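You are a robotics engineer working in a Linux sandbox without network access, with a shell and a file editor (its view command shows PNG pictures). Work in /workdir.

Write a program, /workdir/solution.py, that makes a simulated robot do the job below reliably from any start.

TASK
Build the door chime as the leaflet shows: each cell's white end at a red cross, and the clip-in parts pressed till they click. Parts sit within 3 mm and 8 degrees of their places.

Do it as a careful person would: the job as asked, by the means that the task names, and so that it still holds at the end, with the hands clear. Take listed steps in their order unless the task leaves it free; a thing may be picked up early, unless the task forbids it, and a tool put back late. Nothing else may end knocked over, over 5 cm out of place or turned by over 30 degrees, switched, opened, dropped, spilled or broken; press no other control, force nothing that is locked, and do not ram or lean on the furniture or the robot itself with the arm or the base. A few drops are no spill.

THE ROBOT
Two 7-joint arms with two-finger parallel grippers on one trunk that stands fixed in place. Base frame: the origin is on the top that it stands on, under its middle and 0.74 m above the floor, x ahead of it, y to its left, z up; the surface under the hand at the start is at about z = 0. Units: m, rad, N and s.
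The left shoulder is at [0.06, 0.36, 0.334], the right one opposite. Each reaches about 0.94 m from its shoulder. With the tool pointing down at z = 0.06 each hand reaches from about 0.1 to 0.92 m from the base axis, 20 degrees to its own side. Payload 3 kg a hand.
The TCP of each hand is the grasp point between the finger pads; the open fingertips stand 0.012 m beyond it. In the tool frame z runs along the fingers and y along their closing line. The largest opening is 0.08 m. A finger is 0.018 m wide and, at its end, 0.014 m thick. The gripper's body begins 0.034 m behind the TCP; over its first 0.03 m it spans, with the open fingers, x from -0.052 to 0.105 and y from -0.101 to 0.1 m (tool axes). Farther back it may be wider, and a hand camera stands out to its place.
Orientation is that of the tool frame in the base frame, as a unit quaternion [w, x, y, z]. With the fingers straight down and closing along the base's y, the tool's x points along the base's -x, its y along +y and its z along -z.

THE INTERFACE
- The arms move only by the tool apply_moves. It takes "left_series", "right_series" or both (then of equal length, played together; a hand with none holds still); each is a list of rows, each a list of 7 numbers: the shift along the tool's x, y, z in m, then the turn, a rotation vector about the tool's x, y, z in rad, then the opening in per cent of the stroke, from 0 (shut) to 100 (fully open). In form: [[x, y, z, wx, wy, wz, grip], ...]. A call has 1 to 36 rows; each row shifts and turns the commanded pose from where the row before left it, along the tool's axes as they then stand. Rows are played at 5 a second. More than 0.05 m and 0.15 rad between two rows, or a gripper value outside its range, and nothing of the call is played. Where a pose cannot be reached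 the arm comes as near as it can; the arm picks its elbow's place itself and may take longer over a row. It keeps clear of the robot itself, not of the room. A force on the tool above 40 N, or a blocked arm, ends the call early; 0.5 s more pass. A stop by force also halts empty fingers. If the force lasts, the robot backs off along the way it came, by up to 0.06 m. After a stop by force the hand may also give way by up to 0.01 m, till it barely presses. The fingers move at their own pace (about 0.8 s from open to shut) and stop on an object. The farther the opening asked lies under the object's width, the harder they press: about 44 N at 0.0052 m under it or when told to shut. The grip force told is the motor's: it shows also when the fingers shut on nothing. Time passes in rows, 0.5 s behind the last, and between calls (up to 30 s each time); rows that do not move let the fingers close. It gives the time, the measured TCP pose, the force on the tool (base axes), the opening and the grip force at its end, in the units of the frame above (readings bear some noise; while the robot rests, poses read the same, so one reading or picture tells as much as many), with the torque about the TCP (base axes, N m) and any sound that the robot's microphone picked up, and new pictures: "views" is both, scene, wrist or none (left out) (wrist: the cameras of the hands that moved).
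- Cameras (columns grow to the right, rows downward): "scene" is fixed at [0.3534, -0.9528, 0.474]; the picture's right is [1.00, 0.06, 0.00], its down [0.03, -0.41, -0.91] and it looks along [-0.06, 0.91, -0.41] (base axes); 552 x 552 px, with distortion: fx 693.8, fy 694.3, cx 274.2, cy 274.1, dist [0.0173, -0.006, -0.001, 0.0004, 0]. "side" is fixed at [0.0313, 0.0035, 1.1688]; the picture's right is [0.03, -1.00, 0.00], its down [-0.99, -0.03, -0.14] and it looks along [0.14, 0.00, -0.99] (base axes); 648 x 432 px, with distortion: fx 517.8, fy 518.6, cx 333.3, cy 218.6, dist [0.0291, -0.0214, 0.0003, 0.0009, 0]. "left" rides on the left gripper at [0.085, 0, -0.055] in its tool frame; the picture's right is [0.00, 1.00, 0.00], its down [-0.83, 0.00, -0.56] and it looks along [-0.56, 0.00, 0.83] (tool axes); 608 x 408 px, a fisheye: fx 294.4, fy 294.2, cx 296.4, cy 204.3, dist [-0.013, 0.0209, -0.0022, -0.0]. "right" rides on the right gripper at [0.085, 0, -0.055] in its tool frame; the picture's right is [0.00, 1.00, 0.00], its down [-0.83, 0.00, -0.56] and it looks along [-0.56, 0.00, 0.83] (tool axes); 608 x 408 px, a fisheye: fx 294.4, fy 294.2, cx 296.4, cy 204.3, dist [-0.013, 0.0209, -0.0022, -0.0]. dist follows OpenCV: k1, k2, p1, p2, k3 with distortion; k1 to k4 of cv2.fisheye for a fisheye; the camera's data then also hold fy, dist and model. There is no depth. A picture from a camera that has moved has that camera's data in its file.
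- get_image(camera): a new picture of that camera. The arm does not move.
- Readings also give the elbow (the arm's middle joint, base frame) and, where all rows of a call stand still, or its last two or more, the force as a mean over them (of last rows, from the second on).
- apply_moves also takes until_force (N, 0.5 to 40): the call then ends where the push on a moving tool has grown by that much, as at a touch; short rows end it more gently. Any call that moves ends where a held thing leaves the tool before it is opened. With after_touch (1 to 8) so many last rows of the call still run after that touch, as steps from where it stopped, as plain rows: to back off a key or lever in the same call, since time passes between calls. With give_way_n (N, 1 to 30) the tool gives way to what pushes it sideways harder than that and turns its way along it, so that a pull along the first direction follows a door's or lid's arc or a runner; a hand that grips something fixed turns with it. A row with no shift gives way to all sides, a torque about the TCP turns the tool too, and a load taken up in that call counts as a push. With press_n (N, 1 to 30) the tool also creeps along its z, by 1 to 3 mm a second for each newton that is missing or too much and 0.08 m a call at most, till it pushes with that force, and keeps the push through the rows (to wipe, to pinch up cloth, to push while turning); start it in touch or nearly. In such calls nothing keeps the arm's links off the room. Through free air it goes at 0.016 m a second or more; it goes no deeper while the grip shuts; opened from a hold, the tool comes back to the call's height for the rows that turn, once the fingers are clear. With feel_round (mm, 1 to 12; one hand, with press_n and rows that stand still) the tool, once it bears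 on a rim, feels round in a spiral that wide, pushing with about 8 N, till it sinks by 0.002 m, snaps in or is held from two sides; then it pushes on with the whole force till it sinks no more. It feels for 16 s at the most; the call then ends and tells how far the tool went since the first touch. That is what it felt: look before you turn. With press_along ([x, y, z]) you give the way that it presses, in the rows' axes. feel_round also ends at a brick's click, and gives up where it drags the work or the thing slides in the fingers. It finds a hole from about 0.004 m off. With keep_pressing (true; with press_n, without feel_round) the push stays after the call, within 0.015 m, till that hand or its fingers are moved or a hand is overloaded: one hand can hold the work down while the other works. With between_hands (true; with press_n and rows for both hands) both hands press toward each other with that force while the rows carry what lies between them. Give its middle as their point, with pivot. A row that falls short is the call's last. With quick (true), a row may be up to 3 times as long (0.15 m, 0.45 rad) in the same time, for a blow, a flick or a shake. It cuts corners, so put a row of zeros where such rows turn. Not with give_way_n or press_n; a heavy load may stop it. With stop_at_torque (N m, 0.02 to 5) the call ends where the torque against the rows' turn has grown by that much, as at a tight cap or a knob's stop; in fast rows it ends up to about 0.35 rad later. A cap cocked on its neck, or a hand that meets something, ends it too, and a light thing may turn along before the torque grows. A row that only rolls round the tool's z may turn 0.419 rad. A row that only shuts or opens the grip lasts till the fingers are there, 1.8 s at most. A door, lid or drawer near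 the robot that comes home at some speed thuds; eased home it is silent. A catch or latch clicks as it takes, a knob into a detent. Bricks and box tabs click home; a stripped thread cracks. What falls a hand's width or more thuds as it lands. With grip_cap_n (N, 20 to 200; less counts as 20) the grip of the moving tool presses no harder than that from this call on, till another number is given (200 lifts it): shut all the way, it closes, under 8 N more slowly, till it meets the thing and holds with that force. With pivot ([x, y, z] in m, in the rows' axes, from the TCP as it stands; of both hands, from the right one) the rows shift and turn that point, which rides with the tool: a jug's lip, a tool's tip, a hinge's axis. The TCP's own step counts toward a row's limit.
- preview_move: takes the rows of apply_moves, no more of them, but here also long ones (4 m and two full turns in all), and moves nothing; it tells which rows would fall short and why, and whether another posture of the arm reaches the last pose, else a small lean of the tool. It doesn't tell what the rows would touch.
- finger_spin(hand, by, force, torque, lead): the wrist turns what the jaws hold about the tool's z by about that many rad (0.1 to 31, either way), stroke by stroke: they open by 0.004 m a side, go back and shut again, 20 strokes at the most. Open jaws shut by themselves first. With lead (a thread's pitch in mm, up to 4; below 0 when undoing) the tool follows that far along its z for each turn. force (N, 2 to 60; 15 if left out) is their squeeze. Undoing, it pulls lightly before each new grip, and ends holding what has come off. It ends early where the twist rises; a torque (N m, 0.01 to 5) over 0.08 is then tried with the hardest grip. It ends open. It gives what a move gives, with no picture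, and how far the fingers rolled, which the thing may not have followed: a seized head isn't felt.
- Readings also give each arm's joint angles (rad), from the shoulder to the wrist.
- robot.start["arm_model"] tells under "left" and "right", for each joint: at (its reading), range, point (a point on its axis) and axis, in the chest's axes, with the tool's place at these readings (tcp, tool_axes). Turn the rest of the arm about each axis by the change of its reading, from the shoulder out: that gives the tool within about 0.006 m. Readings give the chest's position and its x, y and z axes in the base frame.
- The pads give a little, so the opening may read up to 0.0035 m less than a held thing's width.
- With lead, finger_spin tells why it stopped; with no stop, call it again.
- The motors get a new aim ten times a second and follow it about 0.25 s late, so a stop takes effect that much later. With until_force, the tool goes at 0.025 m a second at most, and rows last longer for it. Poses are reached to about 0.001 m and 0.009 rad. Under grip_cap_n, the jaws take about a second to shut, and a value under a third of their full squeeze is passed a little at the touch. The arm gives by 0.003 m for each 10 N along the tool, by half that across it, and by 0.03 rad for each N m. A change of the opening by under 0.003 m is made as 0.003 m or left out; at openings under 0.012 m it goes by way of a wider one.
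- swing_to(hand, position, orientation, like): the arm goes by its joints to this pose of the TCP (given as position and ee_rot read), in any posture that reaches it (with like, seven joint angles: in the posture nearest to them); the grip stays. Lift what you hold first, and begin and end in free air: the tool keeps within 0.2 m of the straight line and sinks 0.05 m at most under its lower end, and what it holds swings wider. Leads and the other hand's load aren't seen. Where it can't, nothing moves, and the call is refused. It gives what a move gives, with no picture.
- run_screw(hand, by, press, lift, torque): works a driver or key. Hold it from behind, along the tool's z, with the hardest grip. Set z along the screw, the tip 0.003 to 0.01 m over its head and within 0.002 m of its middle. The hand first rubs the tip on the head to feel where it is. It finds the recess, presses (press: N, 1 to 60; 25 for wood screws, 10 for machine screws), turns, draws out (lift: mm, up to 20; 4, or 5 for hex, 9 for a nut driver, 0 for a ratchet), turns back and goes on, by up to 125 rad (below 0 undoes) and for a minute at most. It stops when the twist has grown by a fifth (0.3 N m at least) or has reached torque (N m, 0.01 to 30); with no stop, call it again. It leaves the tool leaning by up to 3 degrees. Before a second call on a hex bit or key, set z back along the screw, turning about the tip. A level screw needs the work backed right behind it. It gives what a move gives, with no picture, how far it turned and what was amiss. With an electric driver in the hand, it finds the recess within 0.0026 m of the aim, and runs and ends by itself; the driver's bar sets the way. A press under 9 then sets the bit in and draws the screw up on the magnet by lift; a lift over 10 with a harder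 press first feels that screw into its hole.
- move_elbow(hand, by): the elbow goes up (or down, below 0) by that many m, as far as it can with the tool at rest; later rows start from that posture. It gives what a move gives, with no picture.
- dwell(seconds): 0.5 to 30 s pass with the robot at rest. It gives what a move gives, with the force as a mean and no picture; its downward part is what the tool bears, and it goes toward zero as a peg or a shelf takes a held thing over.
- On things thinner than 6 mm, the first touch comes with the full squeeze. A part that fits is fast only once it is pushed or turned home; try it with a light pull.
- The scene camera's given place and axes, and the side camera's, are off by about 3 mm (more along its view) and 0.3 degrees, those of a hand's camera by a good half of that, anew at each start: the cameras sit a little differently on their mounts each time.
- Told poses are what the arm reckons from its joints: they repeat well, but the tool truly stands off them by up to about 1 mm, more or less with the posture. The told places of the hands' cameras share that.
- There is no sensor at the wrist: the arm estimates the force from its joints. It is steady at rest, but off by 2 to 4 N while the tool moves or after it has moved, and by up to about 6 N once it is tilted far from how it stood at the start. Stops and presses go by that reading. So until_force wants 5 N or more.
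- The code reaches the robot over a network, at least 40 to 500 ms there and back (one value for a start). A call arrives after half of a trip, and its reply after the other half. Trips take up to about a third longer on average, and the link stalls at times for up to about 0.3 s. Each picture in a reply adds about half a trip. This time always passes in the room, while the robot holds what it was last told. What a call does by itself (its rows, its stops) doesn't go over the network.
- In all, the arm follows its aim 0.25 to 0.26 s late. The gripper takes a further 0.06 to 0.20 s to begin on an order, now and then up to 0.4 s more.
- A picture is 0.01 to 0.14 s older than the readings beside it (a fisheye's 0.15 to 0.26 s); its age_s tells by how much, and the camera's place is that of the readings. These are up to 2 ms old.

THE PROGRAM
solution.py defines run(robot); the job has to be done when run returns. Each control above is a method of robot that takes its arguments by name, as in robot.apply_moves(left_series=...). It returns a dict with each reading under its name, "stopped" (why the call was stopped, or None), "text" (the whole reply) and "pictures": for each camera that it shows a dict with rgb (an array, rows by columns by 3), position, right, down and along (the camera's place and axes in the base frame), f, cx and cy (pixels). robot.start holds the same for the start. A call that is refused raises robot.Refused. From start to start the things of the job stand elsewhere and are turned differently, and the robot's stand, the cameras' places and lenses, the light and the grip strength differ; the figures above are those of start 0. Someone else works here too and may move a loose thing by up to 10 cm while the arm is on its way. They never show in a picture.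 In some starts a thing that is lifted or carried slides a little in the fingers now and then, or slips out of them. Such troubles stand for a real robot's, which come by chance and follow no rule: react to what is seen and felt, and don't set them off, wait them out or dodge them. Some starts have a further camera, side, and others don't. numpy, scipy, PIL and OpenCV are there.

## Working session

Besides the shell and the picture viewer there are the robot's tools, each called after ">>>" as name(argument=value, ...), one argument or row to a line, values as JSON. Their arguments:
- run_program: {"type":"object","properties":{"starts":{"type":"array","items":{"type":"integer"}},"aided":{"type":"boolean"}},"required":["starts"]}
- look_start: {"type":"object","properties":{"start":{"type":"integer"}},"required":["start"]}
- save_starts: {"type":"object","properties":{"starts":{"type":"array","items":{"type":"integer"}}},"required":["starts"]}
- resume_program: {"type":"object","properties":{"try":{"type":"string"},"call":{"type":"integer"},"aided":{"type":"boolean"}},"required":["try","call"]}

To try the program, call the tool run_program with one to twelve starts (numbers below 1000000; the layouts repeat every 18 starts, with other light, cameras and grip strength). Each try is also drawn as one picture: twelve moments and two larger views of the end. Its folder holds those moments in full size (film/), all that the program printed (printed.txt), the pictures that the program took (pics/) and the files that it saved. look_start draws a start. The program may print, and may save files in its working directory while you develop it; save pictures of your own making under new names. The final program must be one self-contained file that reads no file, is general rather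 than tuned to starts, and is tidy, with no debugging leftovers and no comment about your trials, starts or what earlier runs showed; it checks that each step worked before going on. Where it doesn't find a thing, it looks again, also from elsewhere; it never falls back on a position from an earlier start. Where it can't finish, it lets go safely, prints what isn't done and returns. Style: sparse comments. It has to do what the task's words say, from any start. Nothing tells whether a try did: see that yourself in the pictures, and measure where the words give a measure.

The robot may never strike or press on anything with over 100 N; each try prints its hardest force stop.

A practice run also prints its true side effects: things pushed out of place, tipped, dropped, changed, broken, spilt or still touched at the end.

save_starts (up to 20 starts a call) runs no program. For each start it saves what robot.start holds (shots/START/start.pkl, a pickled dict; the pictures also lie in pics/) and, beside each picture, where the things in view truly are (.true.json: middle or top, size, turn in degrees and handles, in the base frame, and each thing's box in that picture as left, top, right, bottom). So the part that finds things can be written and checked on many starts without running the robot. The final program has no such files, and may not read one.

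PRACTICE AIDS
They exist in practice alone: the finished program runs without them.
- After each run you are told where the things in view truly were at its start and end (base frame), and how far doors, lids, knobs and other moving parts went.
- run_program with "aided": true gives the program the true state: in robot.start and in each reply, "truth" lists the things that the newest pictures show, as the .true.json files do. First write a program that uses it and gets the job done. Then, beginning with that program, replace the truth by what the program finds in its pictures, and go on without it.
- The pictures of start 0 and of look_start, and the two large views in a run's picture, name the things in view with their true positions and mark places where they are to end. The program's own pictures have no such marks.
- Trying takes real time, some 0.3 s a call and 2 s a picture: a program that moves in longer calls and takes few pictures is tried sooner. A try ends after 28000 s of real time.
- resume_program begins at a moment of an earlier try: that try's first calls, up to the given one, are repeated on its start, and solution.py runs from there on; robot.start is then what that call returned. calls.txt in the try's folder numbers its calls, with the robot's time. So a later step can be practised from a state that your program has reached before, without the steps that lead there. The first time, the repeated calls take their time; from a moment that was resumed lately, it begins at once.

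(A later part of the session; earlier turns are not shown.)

View /workdir/runs/023_start74/film.png

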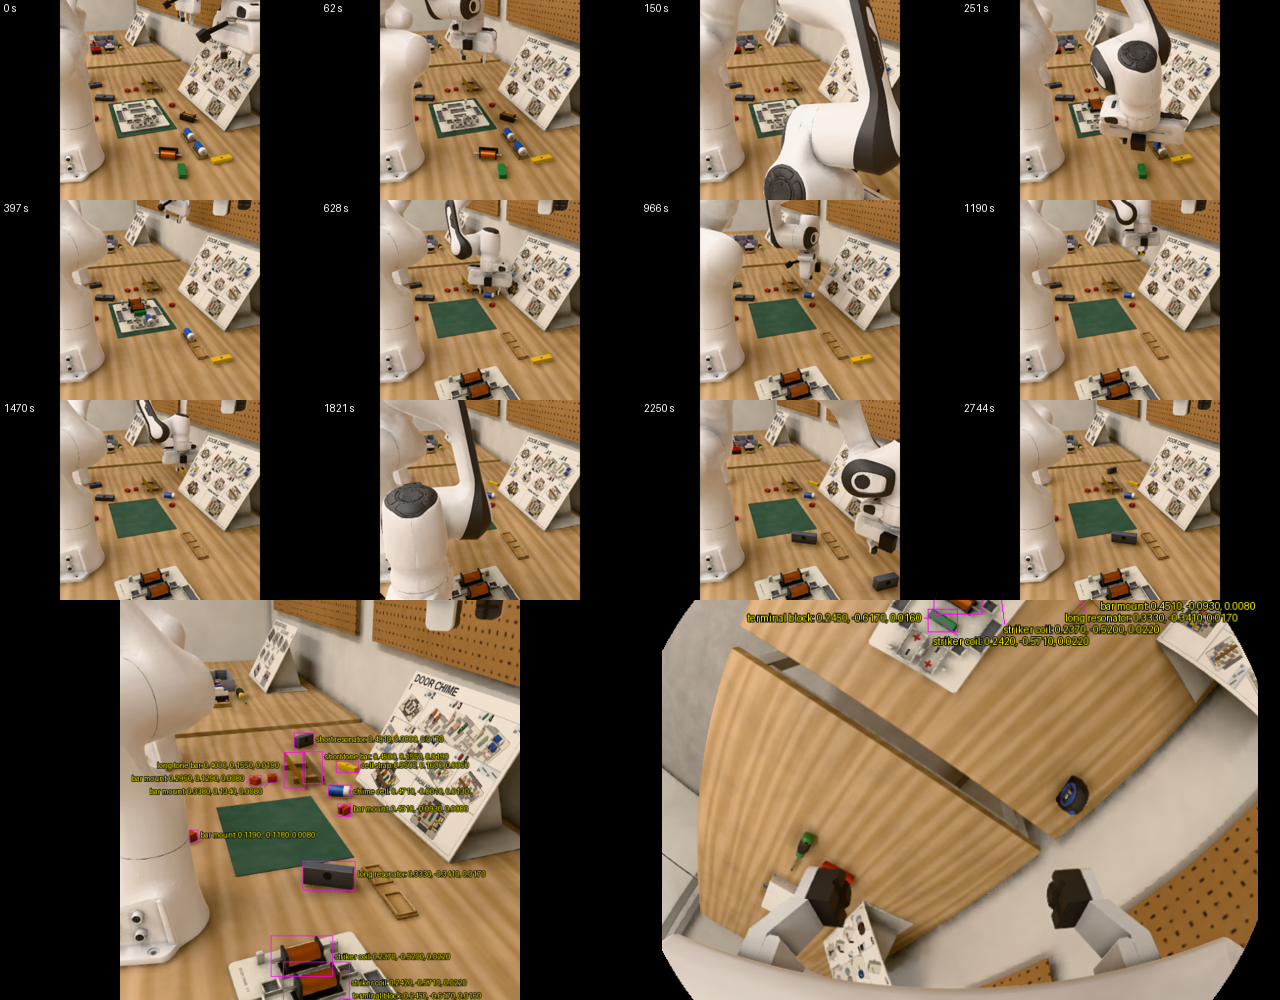

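```bash
cd /workdir; W=150 ./lg.sh runs/023_start59/log.txt | grep -v "\. swing\|refused\|  hold\| hold \[\| plate \[" | awk '/move coil left/{p=1} /GAVE UP 1/{p=0} p' | sed -e 's/; the commanded.*//' | head -120
```

```text
 158.7 move coil left (490.2 -320.4 12.0 mm) (1 0 0) -> (270.0 -60.0 0.0 mm) (0 0 1) False
 174.0 locate [-1.1 1.5 -0.0 mm | -0.0 -0.0 -0.4 deg] 0.696   [v026] l
 177.9 at part [-0.5 -0.6 -0.6 mm | -0.2 0.3 -0.0 deg]
 179.8 width -0.0009
 186.8    touch r11 F [0.3, 1.9, -0.1] z 33.1 w 51.1   [v027] l
 186.8 put [0.6 -0.2 2.1 mm | -0.0 0.1 0.4 deg]
 188.4 move coil left (270.6 -60.3 16.2 mm) (0 0 1) -> (344.5 298.6 7.0 mm) (0 0 1) True
 191.6 locate [-0.3 -0.6 0.0 mm | -0.0 0.0 -0.3 deg] 0.878   [v028] l
 194.8 at part [-0.1 0.6 -0.2 mm | -0.0 0.2 -0.1 deg]
 196.2 width -0.0022   [v029] l
 209.4 push 15 [0.7 -0.3 35.6 mm | 0.2 -0.2 -0.1 deg] False
 215.6 push 15 [-0.3 -0.5 11.9 mm | -0.3 0.1 -0.1 deg] False
 220.5 push 15 [0.9 0.0 8.8 mm | 0.7 0.3 0.0 deg] False
 224.8 push 15 [0.6 -0.0 7.8 mm | 0.3 0.2 0.1 deg] False
 229.3 push 15 [0.1 -0.2 6.8 mm | 0.5 0.8 0.1 deg] False
 233.1 push 15 [1.1 -0.3 8.0 mm | 0.6 0.3 0.3 deg] False
 237.0 push 15 [0.5 0.4 11.7 mm | 0.1 -0.0 -0.2 deg] False
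 241.3 push 15 [1.1 0.1 8.4 mm | 0.3 0.2 0.2 deg] False
 242.5 PRINT the coil does not go into its place; trying again   [v038] l
 258.2    touch r12 F [-0.8, -0.9, -0.3] z 24.3 w 21.8   [v039] l
 258.2 put [0.4 -0.1 0.5 mm | 0.2 0.1 0.3 deg]
 266.4 inspect coil <coil (0 0 1) 0.889 0.198 0.539 False>   [v041] l
 266.4 move coil left (271.3 -60.7 16.3 mm) (0 0 1) -> (343.3 300.0 7.0 mm) (0 0 1) True
 268.0 locate [-0.4 0.4 -0.0 mm | -0.0 0.0 -0.1 deg] 0.881   [v042] l
 270.9 at part [0.4 -0.6 0.8 mm | 0.2 -0.1 0.1 deg]
 272.2 width -0.0022   [v043] l
 283.2    stop: stopped in row 4 (left hand): the arm was blocked (arm near the robot's body)
 283.2     ! travel raised the left arm stopped: stopped in row 4 (left hand): the arm was blocked (arm near the robot's body)
 283.2 PRINT the left arm stopped: stopped in row 4 (left hand): the arm was blocked (arm near the robot's body)
 295.1 put [-0.0 -0.1 1.6 mm | -0.1 -0.0 -0.0 deg]   [v044] l
 303.3 inspect coil <coil (0 0 1) 0.871 0.187 0.473 False>   [v046] l
 303.3 move coil right (270.6 -60.8 16.3 mm) (0 0 1) -> (344.1 300.2 7.0 mm) (0 0 1) True
 316.6 locate [-0.1 0.3 0.0 mm | 0.0 -0.0 0.1 deg] 0.874   [v047] r
 319.7 at part [0.4 -0.1 -0.3 mm | -0.2 -0.0 -0.1 deg]
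 321.2 width -0.0022   [v048] r
 331.4    touch r18 F [-0.8, -0.1, 0.2] z 31.9 w 21.8
 331.4 push 15 [1.1 0.5 1.2 mm | -0.1 -0.3 -0.1 deg] False
 334.1    touch r8 F [-0.6, -0.5, 1.8] z 31.8 w 21.8
 334.1 push 26 [0.2 0.3 1.1 mm | -0.0 0.1 -0.1 deg] False
 336.9    stop: None | heard: snap | F [-6.0, -14.4, 28.4] z 29.9 w 21.8
 336.9 push 37 [-0.0 0.1 -0.8 mm | 0.3 -0.1 0.2 deg] True
 341.3 inspect coil <coil (1 0 0) 0.948 0.19 1 False>   [v050] r
 341.3     . toward  cpu 6.23 True
 354.2 inspect short resonator None   [v051] r
 357.4 inspect short resonator None   [v052] r
 360.5 inspect short resonator None   [v053] r
 360.5 PRINT the short resonator is not where it was; trying again
 362.3 move coil right (146.0 123.9 12.0 mm) (1 0 0) -> (258.1 -74.1 12.0 mm) (1 0 0) False
 366.2 locate [0.3 0.6 0.0 mm | 0.0 0.0 -0.1 deg] 0.765   [v054] r
 369.2 at part [0.3 -0.0 0.4 mm | 0.1 0.3 -0.1 deg]
 370.7 width -0.0014
 376.8    touch r11 F [-0.6, -0.7, -0.4] z 17.4 w 31.1   [v055] r
 376.8 put [-1.3 0.5 0.4 mm | -0.2 0.2 -0.2 deg]
 378.4 move coil right (248.7 -59.5 12.0 mm) (1 0 0) -> (250.0 -60.0 0.0 mm) (0 0 1) False
 384.8 locate [-0.3 0.0 0.0 mm | 0.0 0.0 0.3 deg] 0.928   [v056] r
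 387.9 at part [-0.4 0.2 0.2 mm | 0.1 0.4 0.1 deg]
 389.6 width -0.0006
 398.6    stop: stopped (right hand): the held thing left the tool
 398.6     ! swing_clear raised the right arm stopped: stopped (right hand): the held thing left the tool
 398.6     noway goals 23 [-0.45, 0.41, 1.41, -2.55, 0.36, 1.93, -0.92] (139.1 -31.2 178.8 mm)
 398.6     ! travel raised the right arm stopped: stopped (right hand): the held thing left the tool
 398.6 PRINT the right arm stopped: stopped (right hand): the held thing left the tool
 409.3     ! swing_clear raised no way for the left arm   [v057] r
 409.3     noway goals 6 [0.86, -0.45, 0.03, -2.2, 0.01, 1.75, -0.01] (320.1 686.9 460.4 mm)
 409.3     ! travel raised no way for the left arm
 409.3     ! look raised no way for the left arm
 409.3 PRINT no way for the left arm; trying again
 436.2 inspect coil <coil (1 0 0) 0.875 0.188 0.678 False>   [v058] r
 444.3 move coil left (-14.5 -167.7 12.0 mm) (1 0 0) -> (250.0 -43.8 12.0 mm) (1 0 0) False
 477.0     ! swing_clear raised no way for the left arm
 477.0     noway goals 4 [-0.55, 0.43, -1.13, -2.24, 0.45, 2.36, -0.31] (-2.0 -170.6 180.7 mm)
 477.0     ! travel raised no way for the left arm
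 477.0 PRINT no way for the left arm; trying again
 518.0 move coil left (-14.5 -167.7 12.0 mm) (1 0 0) -> (264.1 -51.9 12.0 mm) (1 0 0) False   [v059] r
 518.0     ! swing_clear raised no way for the left arm
 518.0     noway goals 27 [0.88, -0.45, 0.01, -2.2, 0.01, 1.75, -0.0] (319.7 686.5 459.7 mm)
 518.0     ! travel raised no way for the left arm
 518.0 PRINT no way for the left arm; trying again
 559.6 move coil left (-14.5 -167.7 12.0 mm) (1 0 0) -> (258.1 -45.9 12.0 mm) (1 0 0) False   [v060] r
 594.4     ! swing_clear raised no way for the left arm
 594.4     noway goals 1 [-0.59, 0.72, -0.92, -2.24, 0.97, 2.53, -1.48] (45.7 -165.6 62.9 mm)
 594.4     ! travel raised no way for the left arm
 594.4 PRINT no way for the left arm; trying again
 599.1 move coil left (-14.5 -167.7 12.0 mm) (1 0 0) -> (264.1 -51.9 12.0 mm) (1 0 0) False   [v061] l
 606.6 locate [-0.1 0.7 -0.0 mm | 0.0 -0.0 0.4 deg] 0.865   [v062] l
 609.8 at part [0.6 0.5 0.0 mm | 0.0 -0.0 0.2 deg]
 611.5 width 0.0008
 634.0 put [-0.3 -0.1 0.4 mm | 0.1 -0.1 -0.3 deg]   [v063] l
 635.8 move coil left (249.8 -60.1 12.0 mm) (1 0 0) -> (258.1 -45.9 12.0 mm) (1 0 0) False
 643.4 locate [-1.3 2.3 -0.0 mm | -0.0 -0.0 7.4 deg] 0.0139   [v064] l
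 643.4 PRINT the coil is not where it was; trying again
 649.8 inspect coil <coil (1 0 0) 0.968 0.143 0.432 False>   [v066] l
 649.8 move coil left (238.1 -53.7 12.0 mm) (1 0 0) -> (258.1 -45.9 12.0 mm) (1 0 0) False
 651.3 locate [0.5 0.1 0.0 mm | -0.0 0.0 -0.0 deg] 0.978   [v067] l
 654.2 at part [0.8 -0.4 -0.4 mm | 0.2 0.2 0.2 deg]
 655.9 width -0.0009
 668.3    touch r12 F [-0.2, 0.3, -1.1] z 27.5 w 51.1   [v068] l
 668.3 put [0.6 0.0 0.1 mm | 0.1 -0.2 -0.4 deg]
 669.9 move coil left (250.7 -60.0 12.0 mm) (1 0 0) -> (250.0 -60.0 0.0 mm) (0 0 1) False
 674.9 locate [-0.4 -0.4 0.0 mm | 0.0 0.0 0.2 deg] 0.68   [v069] l
 678.0 at part [0.7 0.3 -0.5 mm | 0.1 0.1 0.0 deg]
 679.7 width -0.0006
 686.8 put [-0.3 -0.0 0.9 mm | 0.0 -0.1 0.1 deg]   [v070] l
 688.6 move coil left (249.8 -60.0 16.2 mm) (0 0 1) -> (345.2 246.3 7.0 mm) (0 0 1) True
 691.7 locate [0.4 -0.0 0.0 mm | -0.0 -0.0 -0.3 deg] 0.939   [v071] l
 694.9 at part [0.7 -0.1 -0.5 mm | 0.0 0.0 0.2 deg]
 696.1 width -0.0022   [v072] l
 710.8    stop: stopped (left hand): the held thing left the tool
 710.8     ! swing_clear raised the left arm stopped: stopped (left hand): the held thing left the tool
 710.8     noway goals 1 [1.41, 0.86, -1.7, -2.64, 1.08, 2.13, 2.01] (429.5 212.4 173.1 mm)
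 710.8     ! travel raised the left arm stopped: stopped (left hand): the held thing left the tool
 710.8 PRINT the left arm stopped: stopped (left hand): the held thing left the tool
 729.6 inspect coil <coil (1 0 0) 0.863 0.142 1 False>   [v074] l
 729.6 move coil left (629.6 412.4 12.0 mm) (1 0 0) -> (315.9 708.1 12.0 mm) (1 0 0) False
 732.0 locate [0.6 -0.8 -0.0 mm | 0.0 0.0 0.2 deg] 0.986   [v075] l
 734.9 at part [0.2 -0.7 -0.4 mm | 0.0 -0.1 -0.1 deg]
 736.4 width -0.0009
 743.6 put [1.0 0.2 0.5 mm | -0.1 -0.3 0.2 deg]   [v076] l
 745.2 move coil left (331.1 700.2 12.0 mm) (1 0 0) -> (330.0 700.0 0.0 mm) (0 0 1) False
 749.9 locate [-1.9 0.7 0.0 mm | -0.0 -0.0 0.1 deg] 0.855   [v077] l
```

```bash
cd /workdir; export OMP_NUM_THREADS=1; W=200 ./lg.sh runs/023_start59/log.txt | awk '$1>=196 && $1<=226' | sed -e 's/; the commanded.*//'; python - <<'EOF'
from dev import *
for n in (30,31,32):
    v=loadv(f'runs/023_start59/v{n:03d}.pkl'); print(v.d['angles'].round(2), v.d['tcp'][:3,3], v.d['tcp'][:3,0])
EOF
python show.py 023_start59 30 31 33
```

```text
 196.2 width -0.0022   [v029] l
 196.2 hold [-0.4 0.1 -0.0 mm | 0.0 -0.0 0.0 deg] 0.874
 206.8 hold [-0.2 0.1 0.0 mm | -0.0 0.0 0.3 deg] 0.579   [v030] l
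 206.8 plate [-0.3 -0.0 0.4 mm | -0.0 0.0 -0.3 deg] 0.87
 209.4 push 15 [0.7 -0.3 35.6 mm | 0.2 -0.2 -0.1 deg] False
 211.3 hold [-0.0 0.0 0.0 mm | 0.0 -0.0 0.0 deg] 0.59   [v031] l
 211.3 plate [-0.2 0.5 0.1 mm | -0.0 0.0 0.1 deg] 0.911
 215.6 push 15 [-0.3 -0.5 11.9 mm | -0.3 0.1 -0.1 deg] False
 216.9 hold [-0.1 0.0 0.0 mm | 0.0 0.0 -0.1 deg] 0.552   [v032] l
 216.9 plate [-0.5 -0.6 1.0 mm | -0.0 0.0 -0.2 deg] 0.797
 220.5 push 15 [0.9 0.0 8.8 mm | 0.7 0.3 0.0 deg] False
 221.7 hold [-0.1 -0.0 0.0 mm | 0.0 -0.0 -0.0 deg] 0.526   [v033] l
 221.7 plate [0.1 0.5 0.1 mm | -0.0 0.0 0.0 deg] 0.873
 224.8 push 15 [0.6 -0.0 7.8 mm | 0.3 0.2 0.1 deg] False
[ 1.78  0.13 -1.77 -3.01  0.7   2.94  2.46] [0.34 0.3  0.08] [ 1. -0.  0.]
[ 0.63 -0.13 -1.01 -3.03 -0.51  2.93  3.27] [0.35 0.3  0.09] [ 1. -0. -0.]
[ 2.1  -0.06 -2.46 -3.01 -0.48  3.05  3.27] [0.34 0.3  0.06] [ 1. -0. -0.]
```

View /workdir/v/a.png

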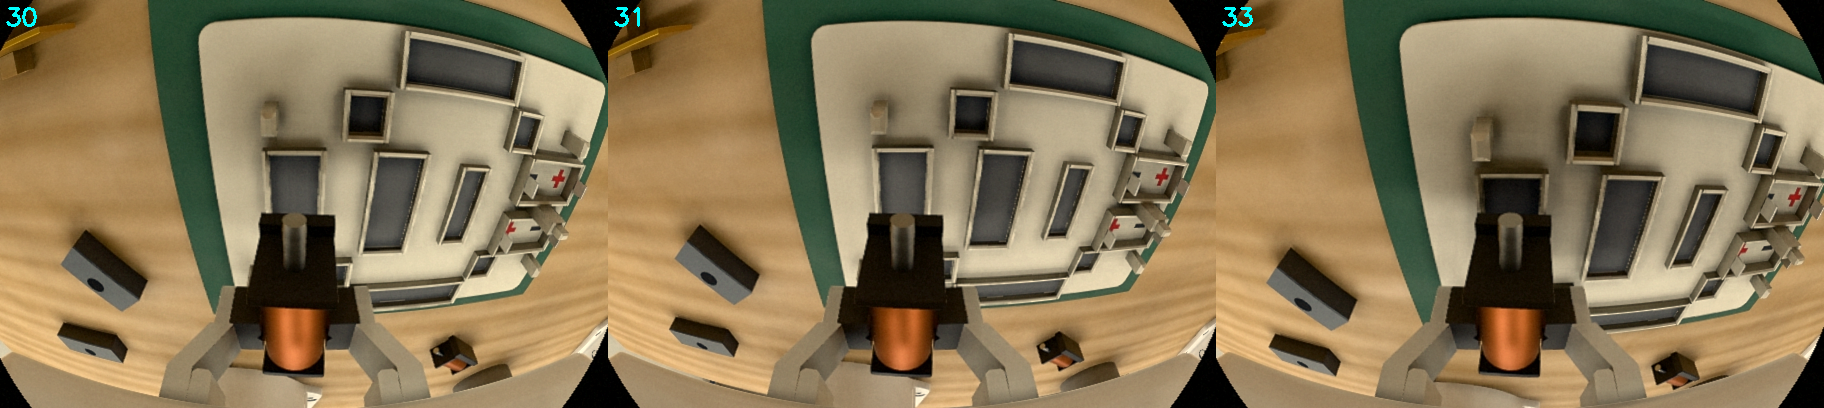

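```bash
cd /workdir; cat > l2.sh <<'EOF'
#!/bin/bash
# l2.sh RUN from to
W=${W:-150} ./lg.sh runs/$1/log.txt | awk -v a=$2 -v b=$3 '$1>=a && $1<=b' | grep -v "\. swing\|refused\|! travel\|! swing" | sed -e 's/; the commanded[^[]*//' -e 's/stop: stopped in row \([0-9]*\) ([a-z]* hand):/stop r\1/'
EOF
chmod +x l2.sh; grep -n "no way to bring\|GAVE\|FORCED" runs/023_start70/log.txt | cut -c1-100 | head -12; ./l2.sh 023_start70 225 330 | head -40; echo; t=$(grep "FORCED DROP long" runs/023_start70/log.txt | awk '{print int($1)}'); ./l2.sh 023_start70 $t $((t+190)) | head -50
```

```text
111: 333.0 PRINT no way to bring the coil to its place; trying again
114: 335.5 PRINT no way to bring the coil to its place; trying again
117: 338.1 PRINT no way to bring the coil to its place; trying again
120: 340.6 PRINT no way to bring the coil to its place; trying again
123: 343.2 PRINT no way to bring the coil to its place; trying again
126: 345.8 PRINT no way to bring the coil to its place; trying again
127: 345.8 PRINT GAVE UP 1 no way to bring the coil to its place
185: 457.9 FORCED DROP cell 0.184 (416.6 -239.1 86.0 mm)
477:1186.6 FORCED DROP long tone bar 0.181 (388.1 212.8 87.3 mm)
575:1587.7 PRINT GAVE UP 12 the fingers met something on their way to the long tone bar
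 225.4 at part [0.3 0.0 0.5 mm | -0.0 -0.2 0.2 deg]
 227.2 width -0.0017
 230.0    stop r4 the held thing left the tool[-0.7, 0.2, -0.4] z 89.3 w 
 230.0 PRINT the left arm stopped: stopped in row 4 (left hand): the held thing left the tool
 267.6 inspect coil <coil (1 0 0) 0.904 0.117 0.607 False>   [v032] l
 267.6 move coil left (137.5 -146.4 12.0 mm) (1 0 0) -> (484.1 471.9 12.0 mm) (1 0 0) False
 274.6 locate [-0.1 -1.7 -0.0 mm | 0.0 0.0 -2.8 deg] 0.0829   [v033] l
 274.6 PRINT the coil is not where it was; trying again
 292.8 inspect coil <coil (1 0 0) 0.728 0.158 1 False>   [v035] l
 292.8 move coil left (95.5 -186.2 12.0 mm) (1 0 0) -> (478.1 465.9 12.0 mm) (1 0 0) False
 295.3 locate [-2.0 1.3 -0.0 mm | -0.0 -0.0 -0.6 deg] 0.729   [v036] l
 298.5 at part [-0.2 -1.1 0.1 mm | -0.2 0.0 0.4 deg]
 300.3 width -0.0016
 310.6    touch r12 F [0.6, 0.7, 0.8] z 21.6 w 30.5   [v037] l
 310.6 put [0.9 -0.2 4.5 mm | 0.1 -0.0 -0.5 deg]
 313.8 inspect coil <coil (1 0 0) 0.774 0.149 1 False>   [v038] l
 313.8 move coil left (471.3 479.7 12.0 mm) (1 0 0) -> (470.0 480.0 0.0 mm) (0 0 1) False
 317.4 locate [0.9 -0.3 0.0 mm | 0.0 0.0 -0.0 deg] 0.965   [v039] l
 320.6 at part [0.4 0.8 -0.1 mm | 0.1 0.3 0.0 deg]
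 322.4 width -0.0006
 327.5    stop r17 the held thing left the tool[-2.1, 1.8, -0.3] z 80.1 w
 327.5 PRINT the left arm stopped: stopped in row 17 (left hand): the held thing left the tool

1186.6 FORCED DROP long tone bar 0.181 (388.1 212.8 87.3 mm)
1188.9 PRINT forced drop; trying again
1203.7 fallen 0.802 True <0.813> (393.4 248.2 25.0 mm) 3.73e-15   [v145] l
1209.6 fallen 0.813 True <0.653 0.869> (394.1 249.5 17.8 mm) -0.257   [v147] l
1214.0 locate [-0.7 -0.5 0.0 mm | 0.0 0.0 0.0 deg] 0.987   [v148] l
1214.0 move short tone bar left (449.3 255.5 19.0 mm) (0 0 1) -> (342.6 -30.5 18.0 mm) (0 0 1) True
1222.6 locate [0.0 -0.2 0.0 mm | 0.0 0.0 0.0 deg] 0.986   [v149] l
1226.7 at part [0.3 0.3 0.1 mm | 0.0 0.0 0.3 deg]
1227.8 width -0.0006
1233.8 plate [0.2 0.5 -0.2 mm | -0.0 0.0 -0.1 deg] 0.654   [v150] l
1238.2 bar down [-0.2 -0.1 5.8 mm | -0.2 0.0 0.0 deg]
1241.0 plate [-0.8 -0.2 -0.2 mm | -0.0 0.0 -0.0 deg] 0.642   [v151] l
1245.4 push 15 [1.0 -0.4 -0.4 mm | -0.0 -0.2 0.1 deg] False
1247.8 plate [0.5 0.1 -0.1 mm | -0.0 0.0 0.0 deg] 0.74   [v152] l
1252.6    touch r15 F [0.6, 0.8, 1.6] z 56.5 w 0.0
1252.6 push 15 [0.3 -0.4 0.2 mm | -0.2 -0.1 -0.0 deg] False
1276.0 locate [0.3 -0.6 -0.2 mm | 1.5 -3.5 -0.1 deg] 0.985   [v153] r
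1279.0 at part [-0.2 -0.0 -0.3 mm | -0.3 0.2 0.0 deg]
1280.1 width -0.0007
1289.2    stop: stopped (right hand): the held thing left the tool[-0.1, 0.6, 1.0] z 35
1289.2     noway goals 27 [0.9, -0.16, 0.21, -2.21, 0.06, 2.17, -1.46] (289.6 109.9 359.2 mm)
1289.2 PRINT the right arm stopped: stopped (right hand): the held thing left the tool
1291.6 fallen 0.87 True <0.883> (235.9 165.1 25.0 mm) 0   [v154] r
1303.1 fallen 0.784 True <0.896 0.915> (224.8 173.9 3.4 mm) -0.309   [v156] r
1323.6 locate [-2.3 1.6 -0.0 mm | -0.0 -0.0 0.1 deg] 0.944   [v157] l
1326.8    stop r11 the force on the tool passed its limit at 40 N (the readings are from after the stop)
1326.8 at part [-0.1 -0.1 2.7 mm | 0.2 0.4 0.1 deg]
1326.8 PRINT the fingers met something on their way to the long tone bar; trying again
1349.2 fallen 0.741 True <0.674 0.867> (223.6 174.6 2.0 mm) -0.529   [v160] r
1365.8 locate [-2.9 2.8 -0.0 mm | -0.0 -0.0 -0.3 deg] 0.959   [v161] l
1368.9    stop r11 the force on the tool passed its limit at 40 N (the readings are from after the stop)
1368.9 at part [0.2 0.8 3.0 mm | 0.0 0.1 0.2 deg]
1368.9 PRINT the fingers met something on their way to the long tone bar; trying again
```

```bash
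cd /workdir; ./l2.sh 023_start70 327 336; t=$(grep "FORCED DROP long" runs/023_start78/log.txt | awk '{print int($1)}'); ./l2.sh 023_start78 $t 2000 | grep -v "PRINT\|plate" | head -36; python show.py 023_start70 40 41 157
```

```text
 327.5    stop r17 the held thing left the tool[-2.1, 1.8, -0.3] z 80.1 w
 327.5 PRINT the left arm stopped: stopped in row 17 (left hand): the held thing left the tool
 333.0 inspect coil <coil (-0 -0 -1) 0.993 0.277 1 False>   [v041] l
 333.0 PRINT no way to bring the coil to its place; trying again
 335.5 inspect coil <coil (-0 -0 -1) 0.993 0.245 1 False>   [v042] l
 335.5 PRINT no way to bring the coil to its place; trying again
1104.7 FORCED DROP long tone bar 0.419 (336.3 181.1 94.2 mm)
1110.2 fallen 0.693 True <0.715> (358.7 192.9 25.0 mm) 0   [v118] l
1120.2 fallen 0.712 True <0.859 0.791> (358.1 194.2 3.4 mm) -0.277   [v120] l
1136.5 locate [1.7 0.2 0.0 mm | -0.0 -0.0 -0.2 deg] 0.949   [v121] r
1140.3    touch r12 F [-1.1, 0.0, 0.6] z 14.7 w 39.4
1140.3 at part [0.2 0.9 3.2 mm | 0.4 -0.2 0.1 deg]
1165.4 fallen 0.726 True <0.828 0.877> (358.4 193.6 3.0 mm) 0.255   [v124] l
1185.9 locate [0.8 0.9 -0.0 mm | 0.0 0.0 -0.2 deg] 0.947   [v125] r
1189.6    touch r12 F [-2.1, 1.3, -0.4] z 14.7 w 39.4
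1189.6 at part [0.1 0.2 3.2 mm | 0.1 0.0 0.3 deg]
1215.9 fallen 0.722 True <0.825 0.878> (357.9 193.4 2.6 mm) 4.35e-15   [v128] l
1235.7 locate [0.5 0.9 -0.0 mm | 0.0 0.0 -0.2 deg] 0.957   [v129] r
1239.5    touch r12 F [-0.4, 0.9, 0.9] z 14.6 w 39.4
1239.5 at part [0.7 0.2 3.1 mm | -0.2 0.1 0.1 deg]
1266.1 fallen 0.715 True <0.831 0.876> (359.1 193.1 2.4 mm) 0.00152   [v132] l
1281.7 locate [2.0 0.9 -0.0 mm | 0.0 0.0 -0.6 deg] 0.299   [v133] r
1314.9 fallen 0.738 True <0.831 0.892> (358.6 193.7 2.7 mm) -0.257   [v136] l
1332.7 locate [1.0 0.6 -0.0 mm | -0.0 0.0 -0.1 deg] 0.972   [v137] r
1336.4    touch r12 F [-1.9, 1.7, 1.0] z 14.6 w 33.0
1336.4 at part [-0.1 0.1 3.1 mm | -0.5 0.1 0.0 deg]
1359.1 fallen 0.73 True <0.826 0.878> (358.6 193.6 3.1 mm) -1.86e-15   [v140] l
1374.3 locate [-0.4 0.7 -0.0 mm | 0.0 0.0 -0.7 deg] 0.232   [v141] r
1405.0 fallen 0.738 True <0.834 0.895> (358.2 193.6 2.4 mm) -0.256   [v144] l
1423.1 locate [0.3 1.0 0.0 mm | 0.0 -0.0 -0.2 deg] 0.942   [v145] r
1426.9    touch r12 F [-0.1, 2.4, -0.9] z 14.5 w 32.6
1426.9 at part [0.2 0.8 3.0 mm | -0.2 0.1 -0.1 deg]
1455.9 fallen 0.725 True <0.823 0.881> (358.3 193.5 2.3 mm) -0.259   [v148] l
1476.6 locate [0.3 1.0 -0.0 mm | 0.0 -0.0 -0.4 deg] 0.979   [v149] r
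1480.1    touch r11 F [-0.7, 1.3, -0.6] z 14.9 w 33.3
1480.1 at part [-0.3 1.1 3.4 mm | -0.0 -0.0 0.3 deg]
1496.2 locate [-0.5 2.0 0.0 mm | 0.0 0.0 0.0 deg] 0.994   [v150] l
1496.2 move short tone bar left (449.5 306.0 19.0 mm) (0 0 1) -> (345.4 17.4 18.0 mm) (0 0 1) True
1500.5 locate [0.3 0.7 0.0 mm | 0.0 0.0 -0.2 deg] 0.98   [v151] l
1504.9 at part [-0.4 -0.0 0.4 mm | 0.0 0.0 0.2 deg]
1506.3 width -0.0006
1517.3 bar down [0.2 -1.0 5.8 mm | 0.2 0.0 -0.4 deg]
```

View /workdir/v/a.png

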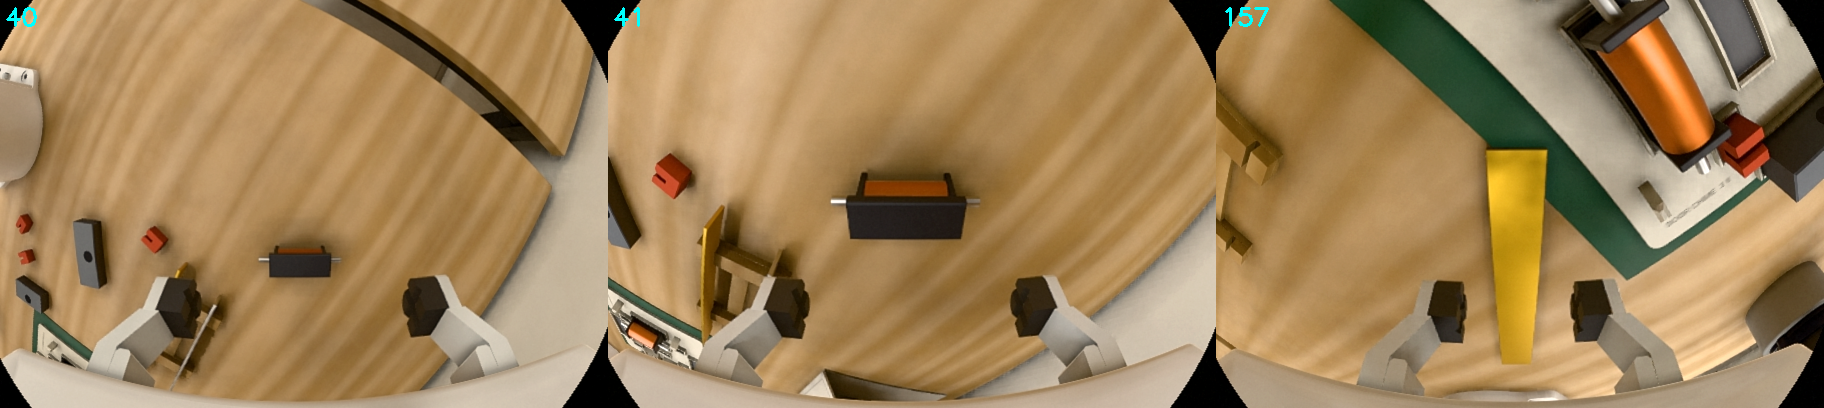

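```bash
cd /workdir; for s in 72 76 89 81 73; do echo == $s; t=$(grep "FORCED DROP.*bar" runs/023_start$s/log.txt | awk '{print int($1)}'); W=120 ./l2.sh 023_start$s $t 3000 | grep -v "PRINT\|plate" | head -11; done
```

```text
== 72
1251.2 FORCED DROP long tone bar 0.137 (346.5 272.0 86.9 mm)
1270.2 fallen 0.787 True <0.809> (319.4 286.4 25.0 mm) 0   [v122] l
1293.2 fallen 0.498 False <0 0.238> (365.4 182.9 153.3 mm) 9.49   [v124] l
1298.0 fallen 0.722 True <0.745> (317.6 286.3 25.0 mm) 6.21e-15   [v125] l
1323.0 fallen 0.556 False <1.32e-05 0.25> (354.9 274.1 120.7 mm) 10.5   [v127] l
1328.3 fallen 0.729 True <0.751> (318.2 286.6 25.0 mm) 6.21e-15   [v128] l
1332.1 fallen 0.697 True <0.722> (319.7 286.1 25.0 mm) 1.24e-15   [v129] l
1335.2 fallen 0.323 True <0.374> (329.1 288.9 25.0 mm) 1.24e-15   [v130] l
1346.0    stop: stopped (right hand): the force on the tool passed its limit at 40 N (the readings are from after the st
1346.0     noway goals 6 [-0.63, -0.11, 0.26, -1.02, -0.08, 1.84, 0.29] (548.9 -547.5 900.2 mm)
1346.0     ! look raised the right arm stopped: stopped (right hand): the force on the tool passed its limit at 40 N (th
== 76
1038.8 FORCED DROP short tone bar 0.323 (478.6 241.8 89.9 mm)
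1044.7 fallen 0.448 True <0.465> (503.1 218.3 25.0 mm) -2.48e-15   [v134] l
1060.0 fallen 0.773 True <0.909 0.621> (514.0 225.8 4.0 mm) -0.87   [v136] l
1071.8 locate [1.8 1.4 0.0 mm | 0.0 -0.0 0.3 deg] 0.981   [v137] r
1075.2    touch r11 F [-0.3, 0.1, 0.2] z 12.7 w 39.5
1075.2 at part [-0.0 0.3 1.2 mm | -0.0 0.1 0.2 deg]
1077.2 width -0.001
1081.0    stop r7 the held thing left the tool
1081.0     noway goals 27 [0.3, 0.7, 0.76, -1.64, -0.55, 2.11, 0.42] (471.0 182.2 190.4 mm)
1088.7 fallen 0.276 False <0.0487> (447.2 84.7 25.0 mm) -1.24e-15   [v138] l
1092.2 fallen 0.421 False <0.339> (498.5 216.6 25.0 mm) 0   [v139] l
== 89
1288.7 FORCED DROP short tone bar 0.11 (497.2 239.9 86.6 mm)
1295.3 fallen 0.877 True <0.877> (485.1 250.0 25.0 mm) 1.24e-15   [v153] l
1302.0 fallen 0.92 True <0.47 0.963> (484.0 251.5 16.4 mm) 0   [v155] l
1315.3 locate [1.1 1.3 -2.7 mm | -0.3 -11.3 -0.2 deg] 0.944   [v156] r
1344.5 fallen 0.92 True <0.439 0.968> (484.5 251.0 17.0 mm) -0.266   [v159] l
1358.2 locate [0.4 1.9 -4.0 mm | -0.2 -10.9 -0.4 deg] 0.933   [v160] r
1389.4 fallen 0.919 True <0.471 0.965> (484.4 250.7 17.5 mm) 0.532   [v163] l
1402.4 locate [0.3 1.7 -5.1 mm | -0.5 -11.3 -0.4 deg] 0.933   [v164] r
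1429.8 fallen 0.919 True <0.451 0.965> (484.9 250.8 16.4 mm) 0.531   [v167] l
1442.8 locate [-0.3 1.9 -2.5 mm | -0.5 -11.1 -0.2 deg] 0.933   [v168] r
1471.1 fallen 0.925 True <0.469 0.967> (484.6 250.2 17.5 mm) 0.268   [v171] l
== 81
1118.8 FORCED DROP short tone bar 0.173 (495.7 233.5 86.8 mm)
1124.5 fallen 0.864 True <0.877> (485.2 241.5 25.0 mm) 0   [v149] l
1132.3 fallen 0.903 True <0.465 0.948> (485.2 244.0 17.9 mm) -0.295   [v151] l
== 73
1340.8 FORCED DROP long tone bar 0.201 (306.4 240.9 114.4 mm)
1352.3 fallen 0.975 True <0.965> (294.0 212.0 25.0 mm) -1.24e-15   [v161] l
1374.7 fallen 0.868 True <0.725 0.868> (295.3 217.6 31.7 mm) 0   [v163] r
1395.2 locate [-0.8 4.2 0.0 mm | 0.0 0.0 0.2 deg] 0.984   [v164] l
1395.2 move short tone bar left (499.2 506.2 19.0 mm) (0 0 1) -> (397.3 219.9 18.0 mm) (0 0 1) True
1398.9 locate [1.0 -0.2 0.0 mm | 0.0 0.0 -0.2 deg] 0.974   [v165] l
1403.3 at part [0.7 0.0 0.0 mm | -0.2 0.3 0.0 deg]
1404.7 width -0.0007
1407.9    stop r6 the held thing left the tool
1411.8 fallen 0.898 False <0.948> (495.1 480.3 25.0 mm) 1.24e-15   [v166] l
1417.5 fallen 0.978 False <0.865 0.995> (493.6 479.9 40.0 mm) 0.288   [v168] l
```

```bash
cd /workdir; export OMP_NUM_THREADS=1; cat > show2.py <<'EOF'
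from dev import *
import sys
ims=[]
for a in sys.argv[1:]:
    run,fs=a.split(':')
    for f in fs.split(','):
        v=loadv(f'runs/{run.replace("s","_start")}/v{int(f):03d}.pkl'); im=draw(v,[],1,gamma=0.9); cv2.putText(im,run+' '+f,(5,25),0,.8,(0,255,255),2); ims.append(im)
save('v/a.png',grid(ims,3))
EOF
python show2.py 023s72:122,123,124 023s76:139,141,142 023s73:161,163,169
```

```text
(no output)
```

View /workdir/v/a.png

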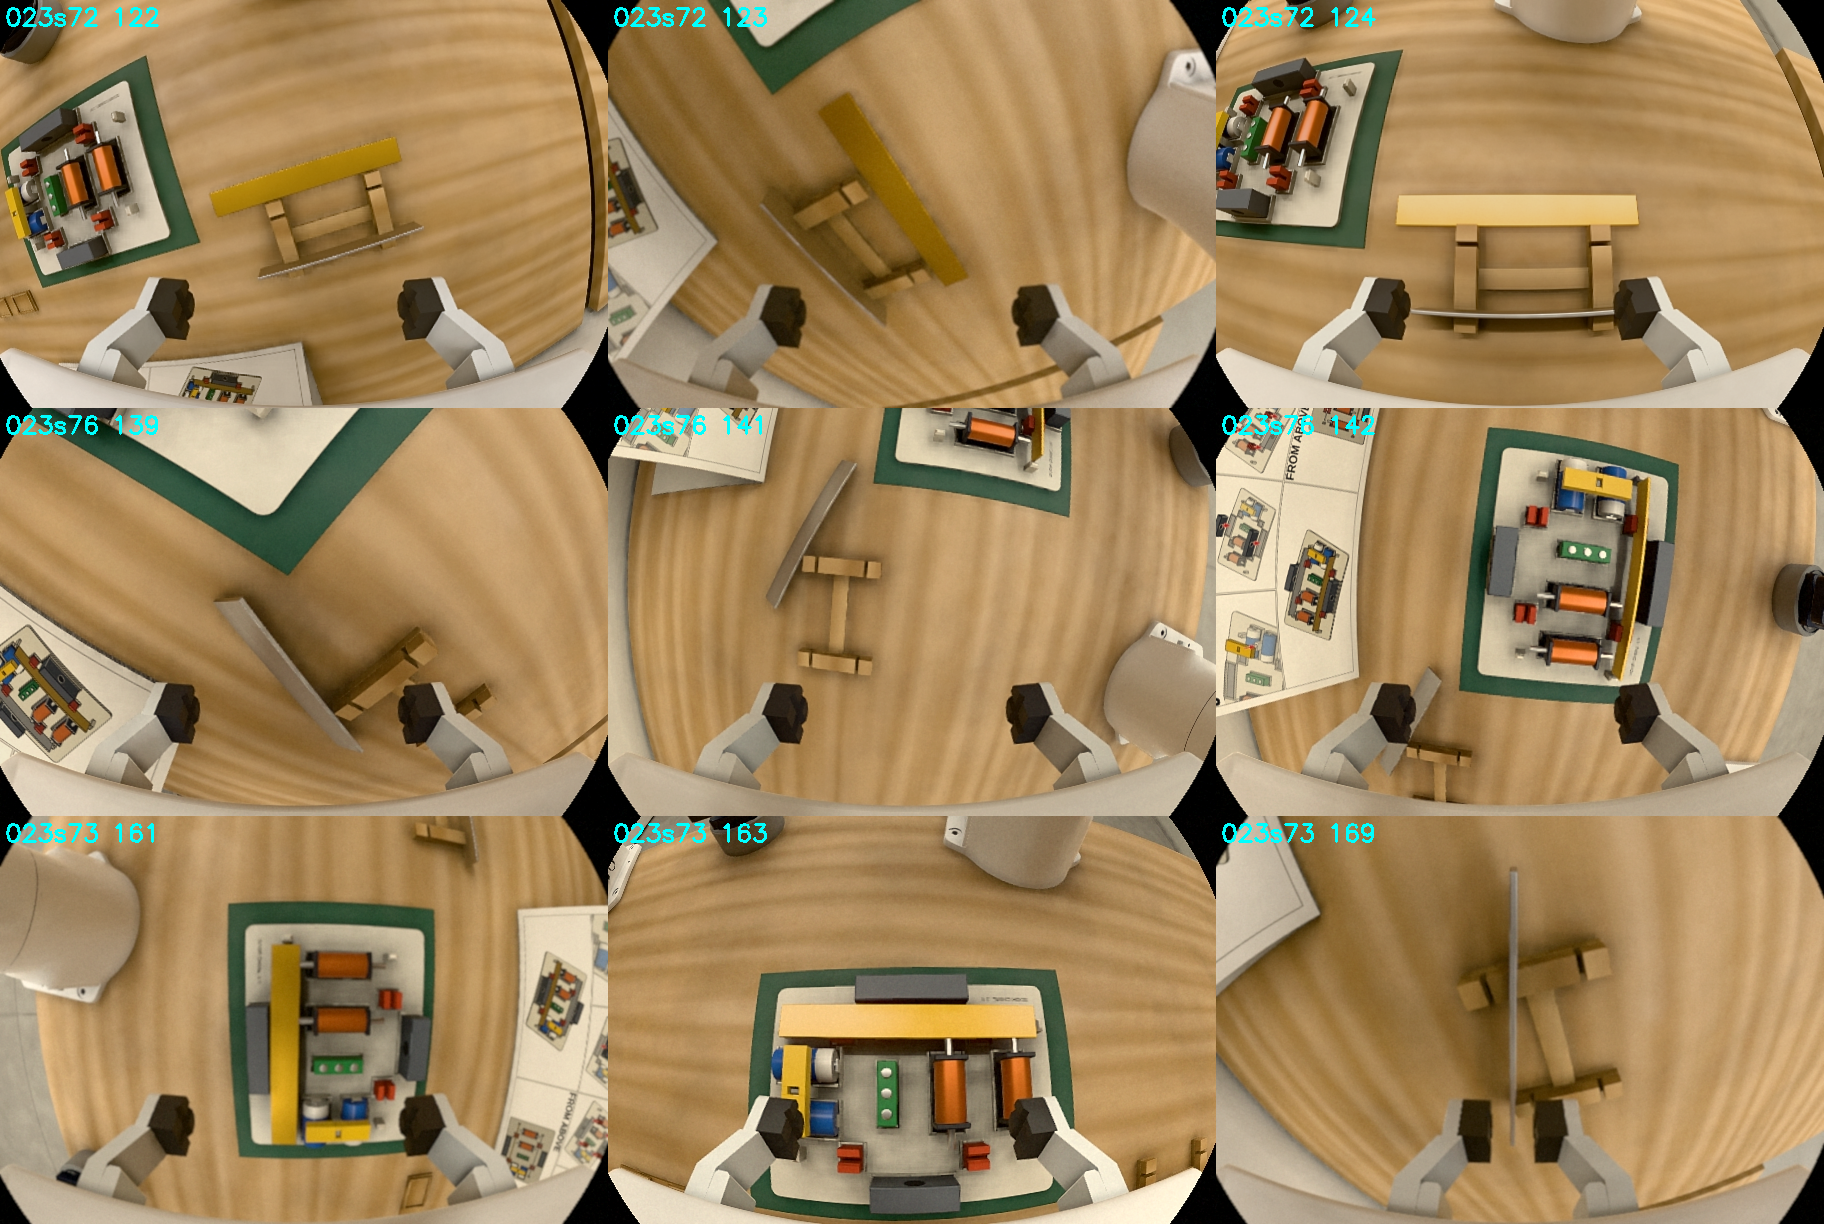

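```bash
cd /workdir; export OMP_NUM_THREADS=1; t=$(grep "move long resonator" runs/023_start81/log.txt | head -1| awk '{print int($1)}'); W=130 ./l2.sh 023_start81 $t 3000 | grep -v "plate" | head -32; echo; t=$(grep "FORCED DROP cell" runs/023_start89/log.txt | awk '{print int($1)}'); W=130 ./l2.sh 023_start89 $t 3000 | grep -v "plate" | awk '!/no way to bring the cell|inspect cell/ || n++<4' | head -24; grep -B3 "no way for" runs/023_start85/log.txt | cut -c1-170 | head -14
```

```text
 430.4 inspect long resonator <long resonator (0 1 0) 0.913 0.287 0.0662 False>   [v060] r
 430.4 move long resonator right (219.5 296.0 10.1 mm) (0 1 0) -> (464.7 -531.5 10.1 mm) (0 1 0) False
 437.1 locate [-0.1 0.1 0.0 mm | -0.0 0.0 0.7 deg] 0.933   [v061] r
 440.0 at part [-0.1 -0.3 0.4 mm | 0.3 -0.1 -0.0 deg]
 441.5 width -0.0008
 461.5 put [-0.1 0.2 1.1 mm | 0.7 0.5 -0.2 deg]   [v062] r
 463.7 move long resonator right (449.8 -539.6 10.1 mm) (0 1 0) -> (441.5 -525.3 42.0 mm) (1 0 0) False
 468.6 locate [-2.2 2.9 -0.0 mm | 0.0 -0.0 -0.2 deg] 0.882   [v063] r
 471.6 at part [0.0 0.2 -0.3 mm | 0.3 0.4 0.2 deg]
 472.8 width -0.0006
 482.9 put [-0.2 -0.9 0.4 mm | -0.1 0.0 0.1 deg]   [v064] r
 484.7 move long resonator right (449.8 -540.9 42.0 mm) (1 0 0) -> (450.0 -540.0 0.0 mm) (0 0 1) False
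 490.8 locate [6.1 -4.3 -0.0 mm | 0.0 0.0 -5.6 deg] 0.0575   [v065] r
 490.8 PRINT the long resonator is not where it was; trying again
 497.1 inspect long resonator None   [v067] r
 502.6 inspect long resonator None   [v068] r
 502.6 PRINT the long resonator is not where it was; trying again
 504.7 inspect long resonator <long resonator (0 1 0) 0.972 0.226 0.066 False>   [v069] r
 504.7 move long resonator right (423.7 -495.5 10.1 mm) (0 1 0) -> (441.5 -525.3 42.0 mm) (1 0 0) False
 510.4 locate [-0.7 0.3 0.0 mm | -0.0 0.0 -0.1 deg] 0.889   [v070] r
 513.4 at part [-0.5 -0.0 -0.4 mm | -0.0 0.2 0.1 deg]
 514.6 width -0.0004
 524.9 put [0.5 -0.0 0.3 mm | -0.1 -0.0 -0.1 deg]   [v071] r
 526.5 move long resonator right (450.5 -540.0 42.0 mm) (1 0 0) -> (450.0 -540.0 0.0 mm) (0 0 1) False
 537.4 locate [0.5 0.2 -0.0 mm | -0.0 0.0 0.6 deg] 0.0112   [v072] r
 537.4 PRINT the long resonator is not where it was; trying again
 543.2 inspect long resonator None   [v074] r
 546.2 inspect long resonator None   [v075] r
 549.3 inspect long resonator None   [v076] r
 549.3 PRINT the long resonator is not where it was; trying again
 553.3 inspect long resonator <long resonator (1 0 0) 0.93 0.146 4.2e-06 False>   [v077] r
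 558.8 inspect long resonator <long resonator (1 0 0) 0.932 0.143 6.06e-05 False>   [v078] r

 396.9 FORCED DROP cell 0.789 (383.4 -137.2 89.1 mm)
 399.9 PRINT forced drop; trying again
 414.1 inspect cell <cell (0 0 1) 0.843 0.151 1 False>   [v052] r
 414.1 move cell right (471.9 -332.3 16.9 mm) (0 0 1) -> (363.0 -112.2 7.0 mm) (0 0 1) True
 417.9 locate [-0.0 0.1 -0.0 mm | -0.0 -0.0 0.1 deg] 0.979   [v053] r
 421.3 at part [-0.4 -0.4 -0.2 mm | 0.1 -0.1 -0.1 deg]
 423.2 width -0.0023   [v054] r
 423.2 hold [-0.2 -0.1 0.0 mm | 0.0 0.0 -0.1 deg] 0.887
 426.8 hold [0.2 0.0 -0.0 mm | -0.0 -0.0 0.1 deg] 0.923   [v055] r
 431.6    stop r17 the force on the tool passed its limit at 40 N (the readings are from after the st
 431.6 push 15 [1.2 -0.0 0.4 mm | -0.1 0.1 -0.0 deg] False
 433.6 locate [-0.8 1.2 -0.0 mm | -0.0 -0.0 0.2 deg] 0.871   [v056] r
 442.4    preview left hand would fall short: row 22 (row 22: the arm would meet the other arm; short by 0.008 m and 0.035 rad; an
 442.4    preview left hand would fall short: row 22 (row 22: the arm would meet the other arm; short by 0.006 m and 0.017 rad; an
 453.5 inspect cell <cell (0 0 1) 0.692 0.137 0.666 False>   [v058] l
 453.5     . toward  cpu 5.72 True
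 453.5 PRINT no way to bring the cell to its place; trying again
 463.1 inspect cell <cell (0 0 1) 0.784 0.136 1 False>   [v059] l
 501.5 inspect strap None   [v067] l
 501.5 PRINT the strap is not where it was; trying again
 523.0    preview left hand would fall short: row 9 (row 9: the arm would meet the other arm; short by 0.008 m and 0.035 rad; no c
 523.0    preview left hand would fall short: row 19 (row 19: the arm would meet the other arm; short by 0.011 m and 0.035 rad; no
 523.0    preview left hand would fall short: row 11 (row 11: the arm would meet the other arm; short by 0.019 m and 0.052 rad; no
 523.0    preview left hand would fall short: row 16 (row 16: the arm would meet the other arm; short by 0.016 m and 0.035 rad; no
 907.6   [v105] left real 3953 cpu 71
 909.4   [v106] left real 3965 cpu 71
 911.1   [v107] left real 3976 cpu 71
 911.1     ! travel raised no way for the left arm
 911.1 PRINT no way for the left arm; trying again
--
 976.7   [v113] left real 4248 cpu 72
 978.4   [v114] left real 4259 cpu 72
 980.1   [v115] left real 4272 cpu 72
 980.1     ! travel raised no way for the left arm
 980.1 PRINT no way for the left arm; trying again
--
1036.5   [v120] left real 4484 cpu 73
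1037.8   [v121] left real 4489 cpu 73
```

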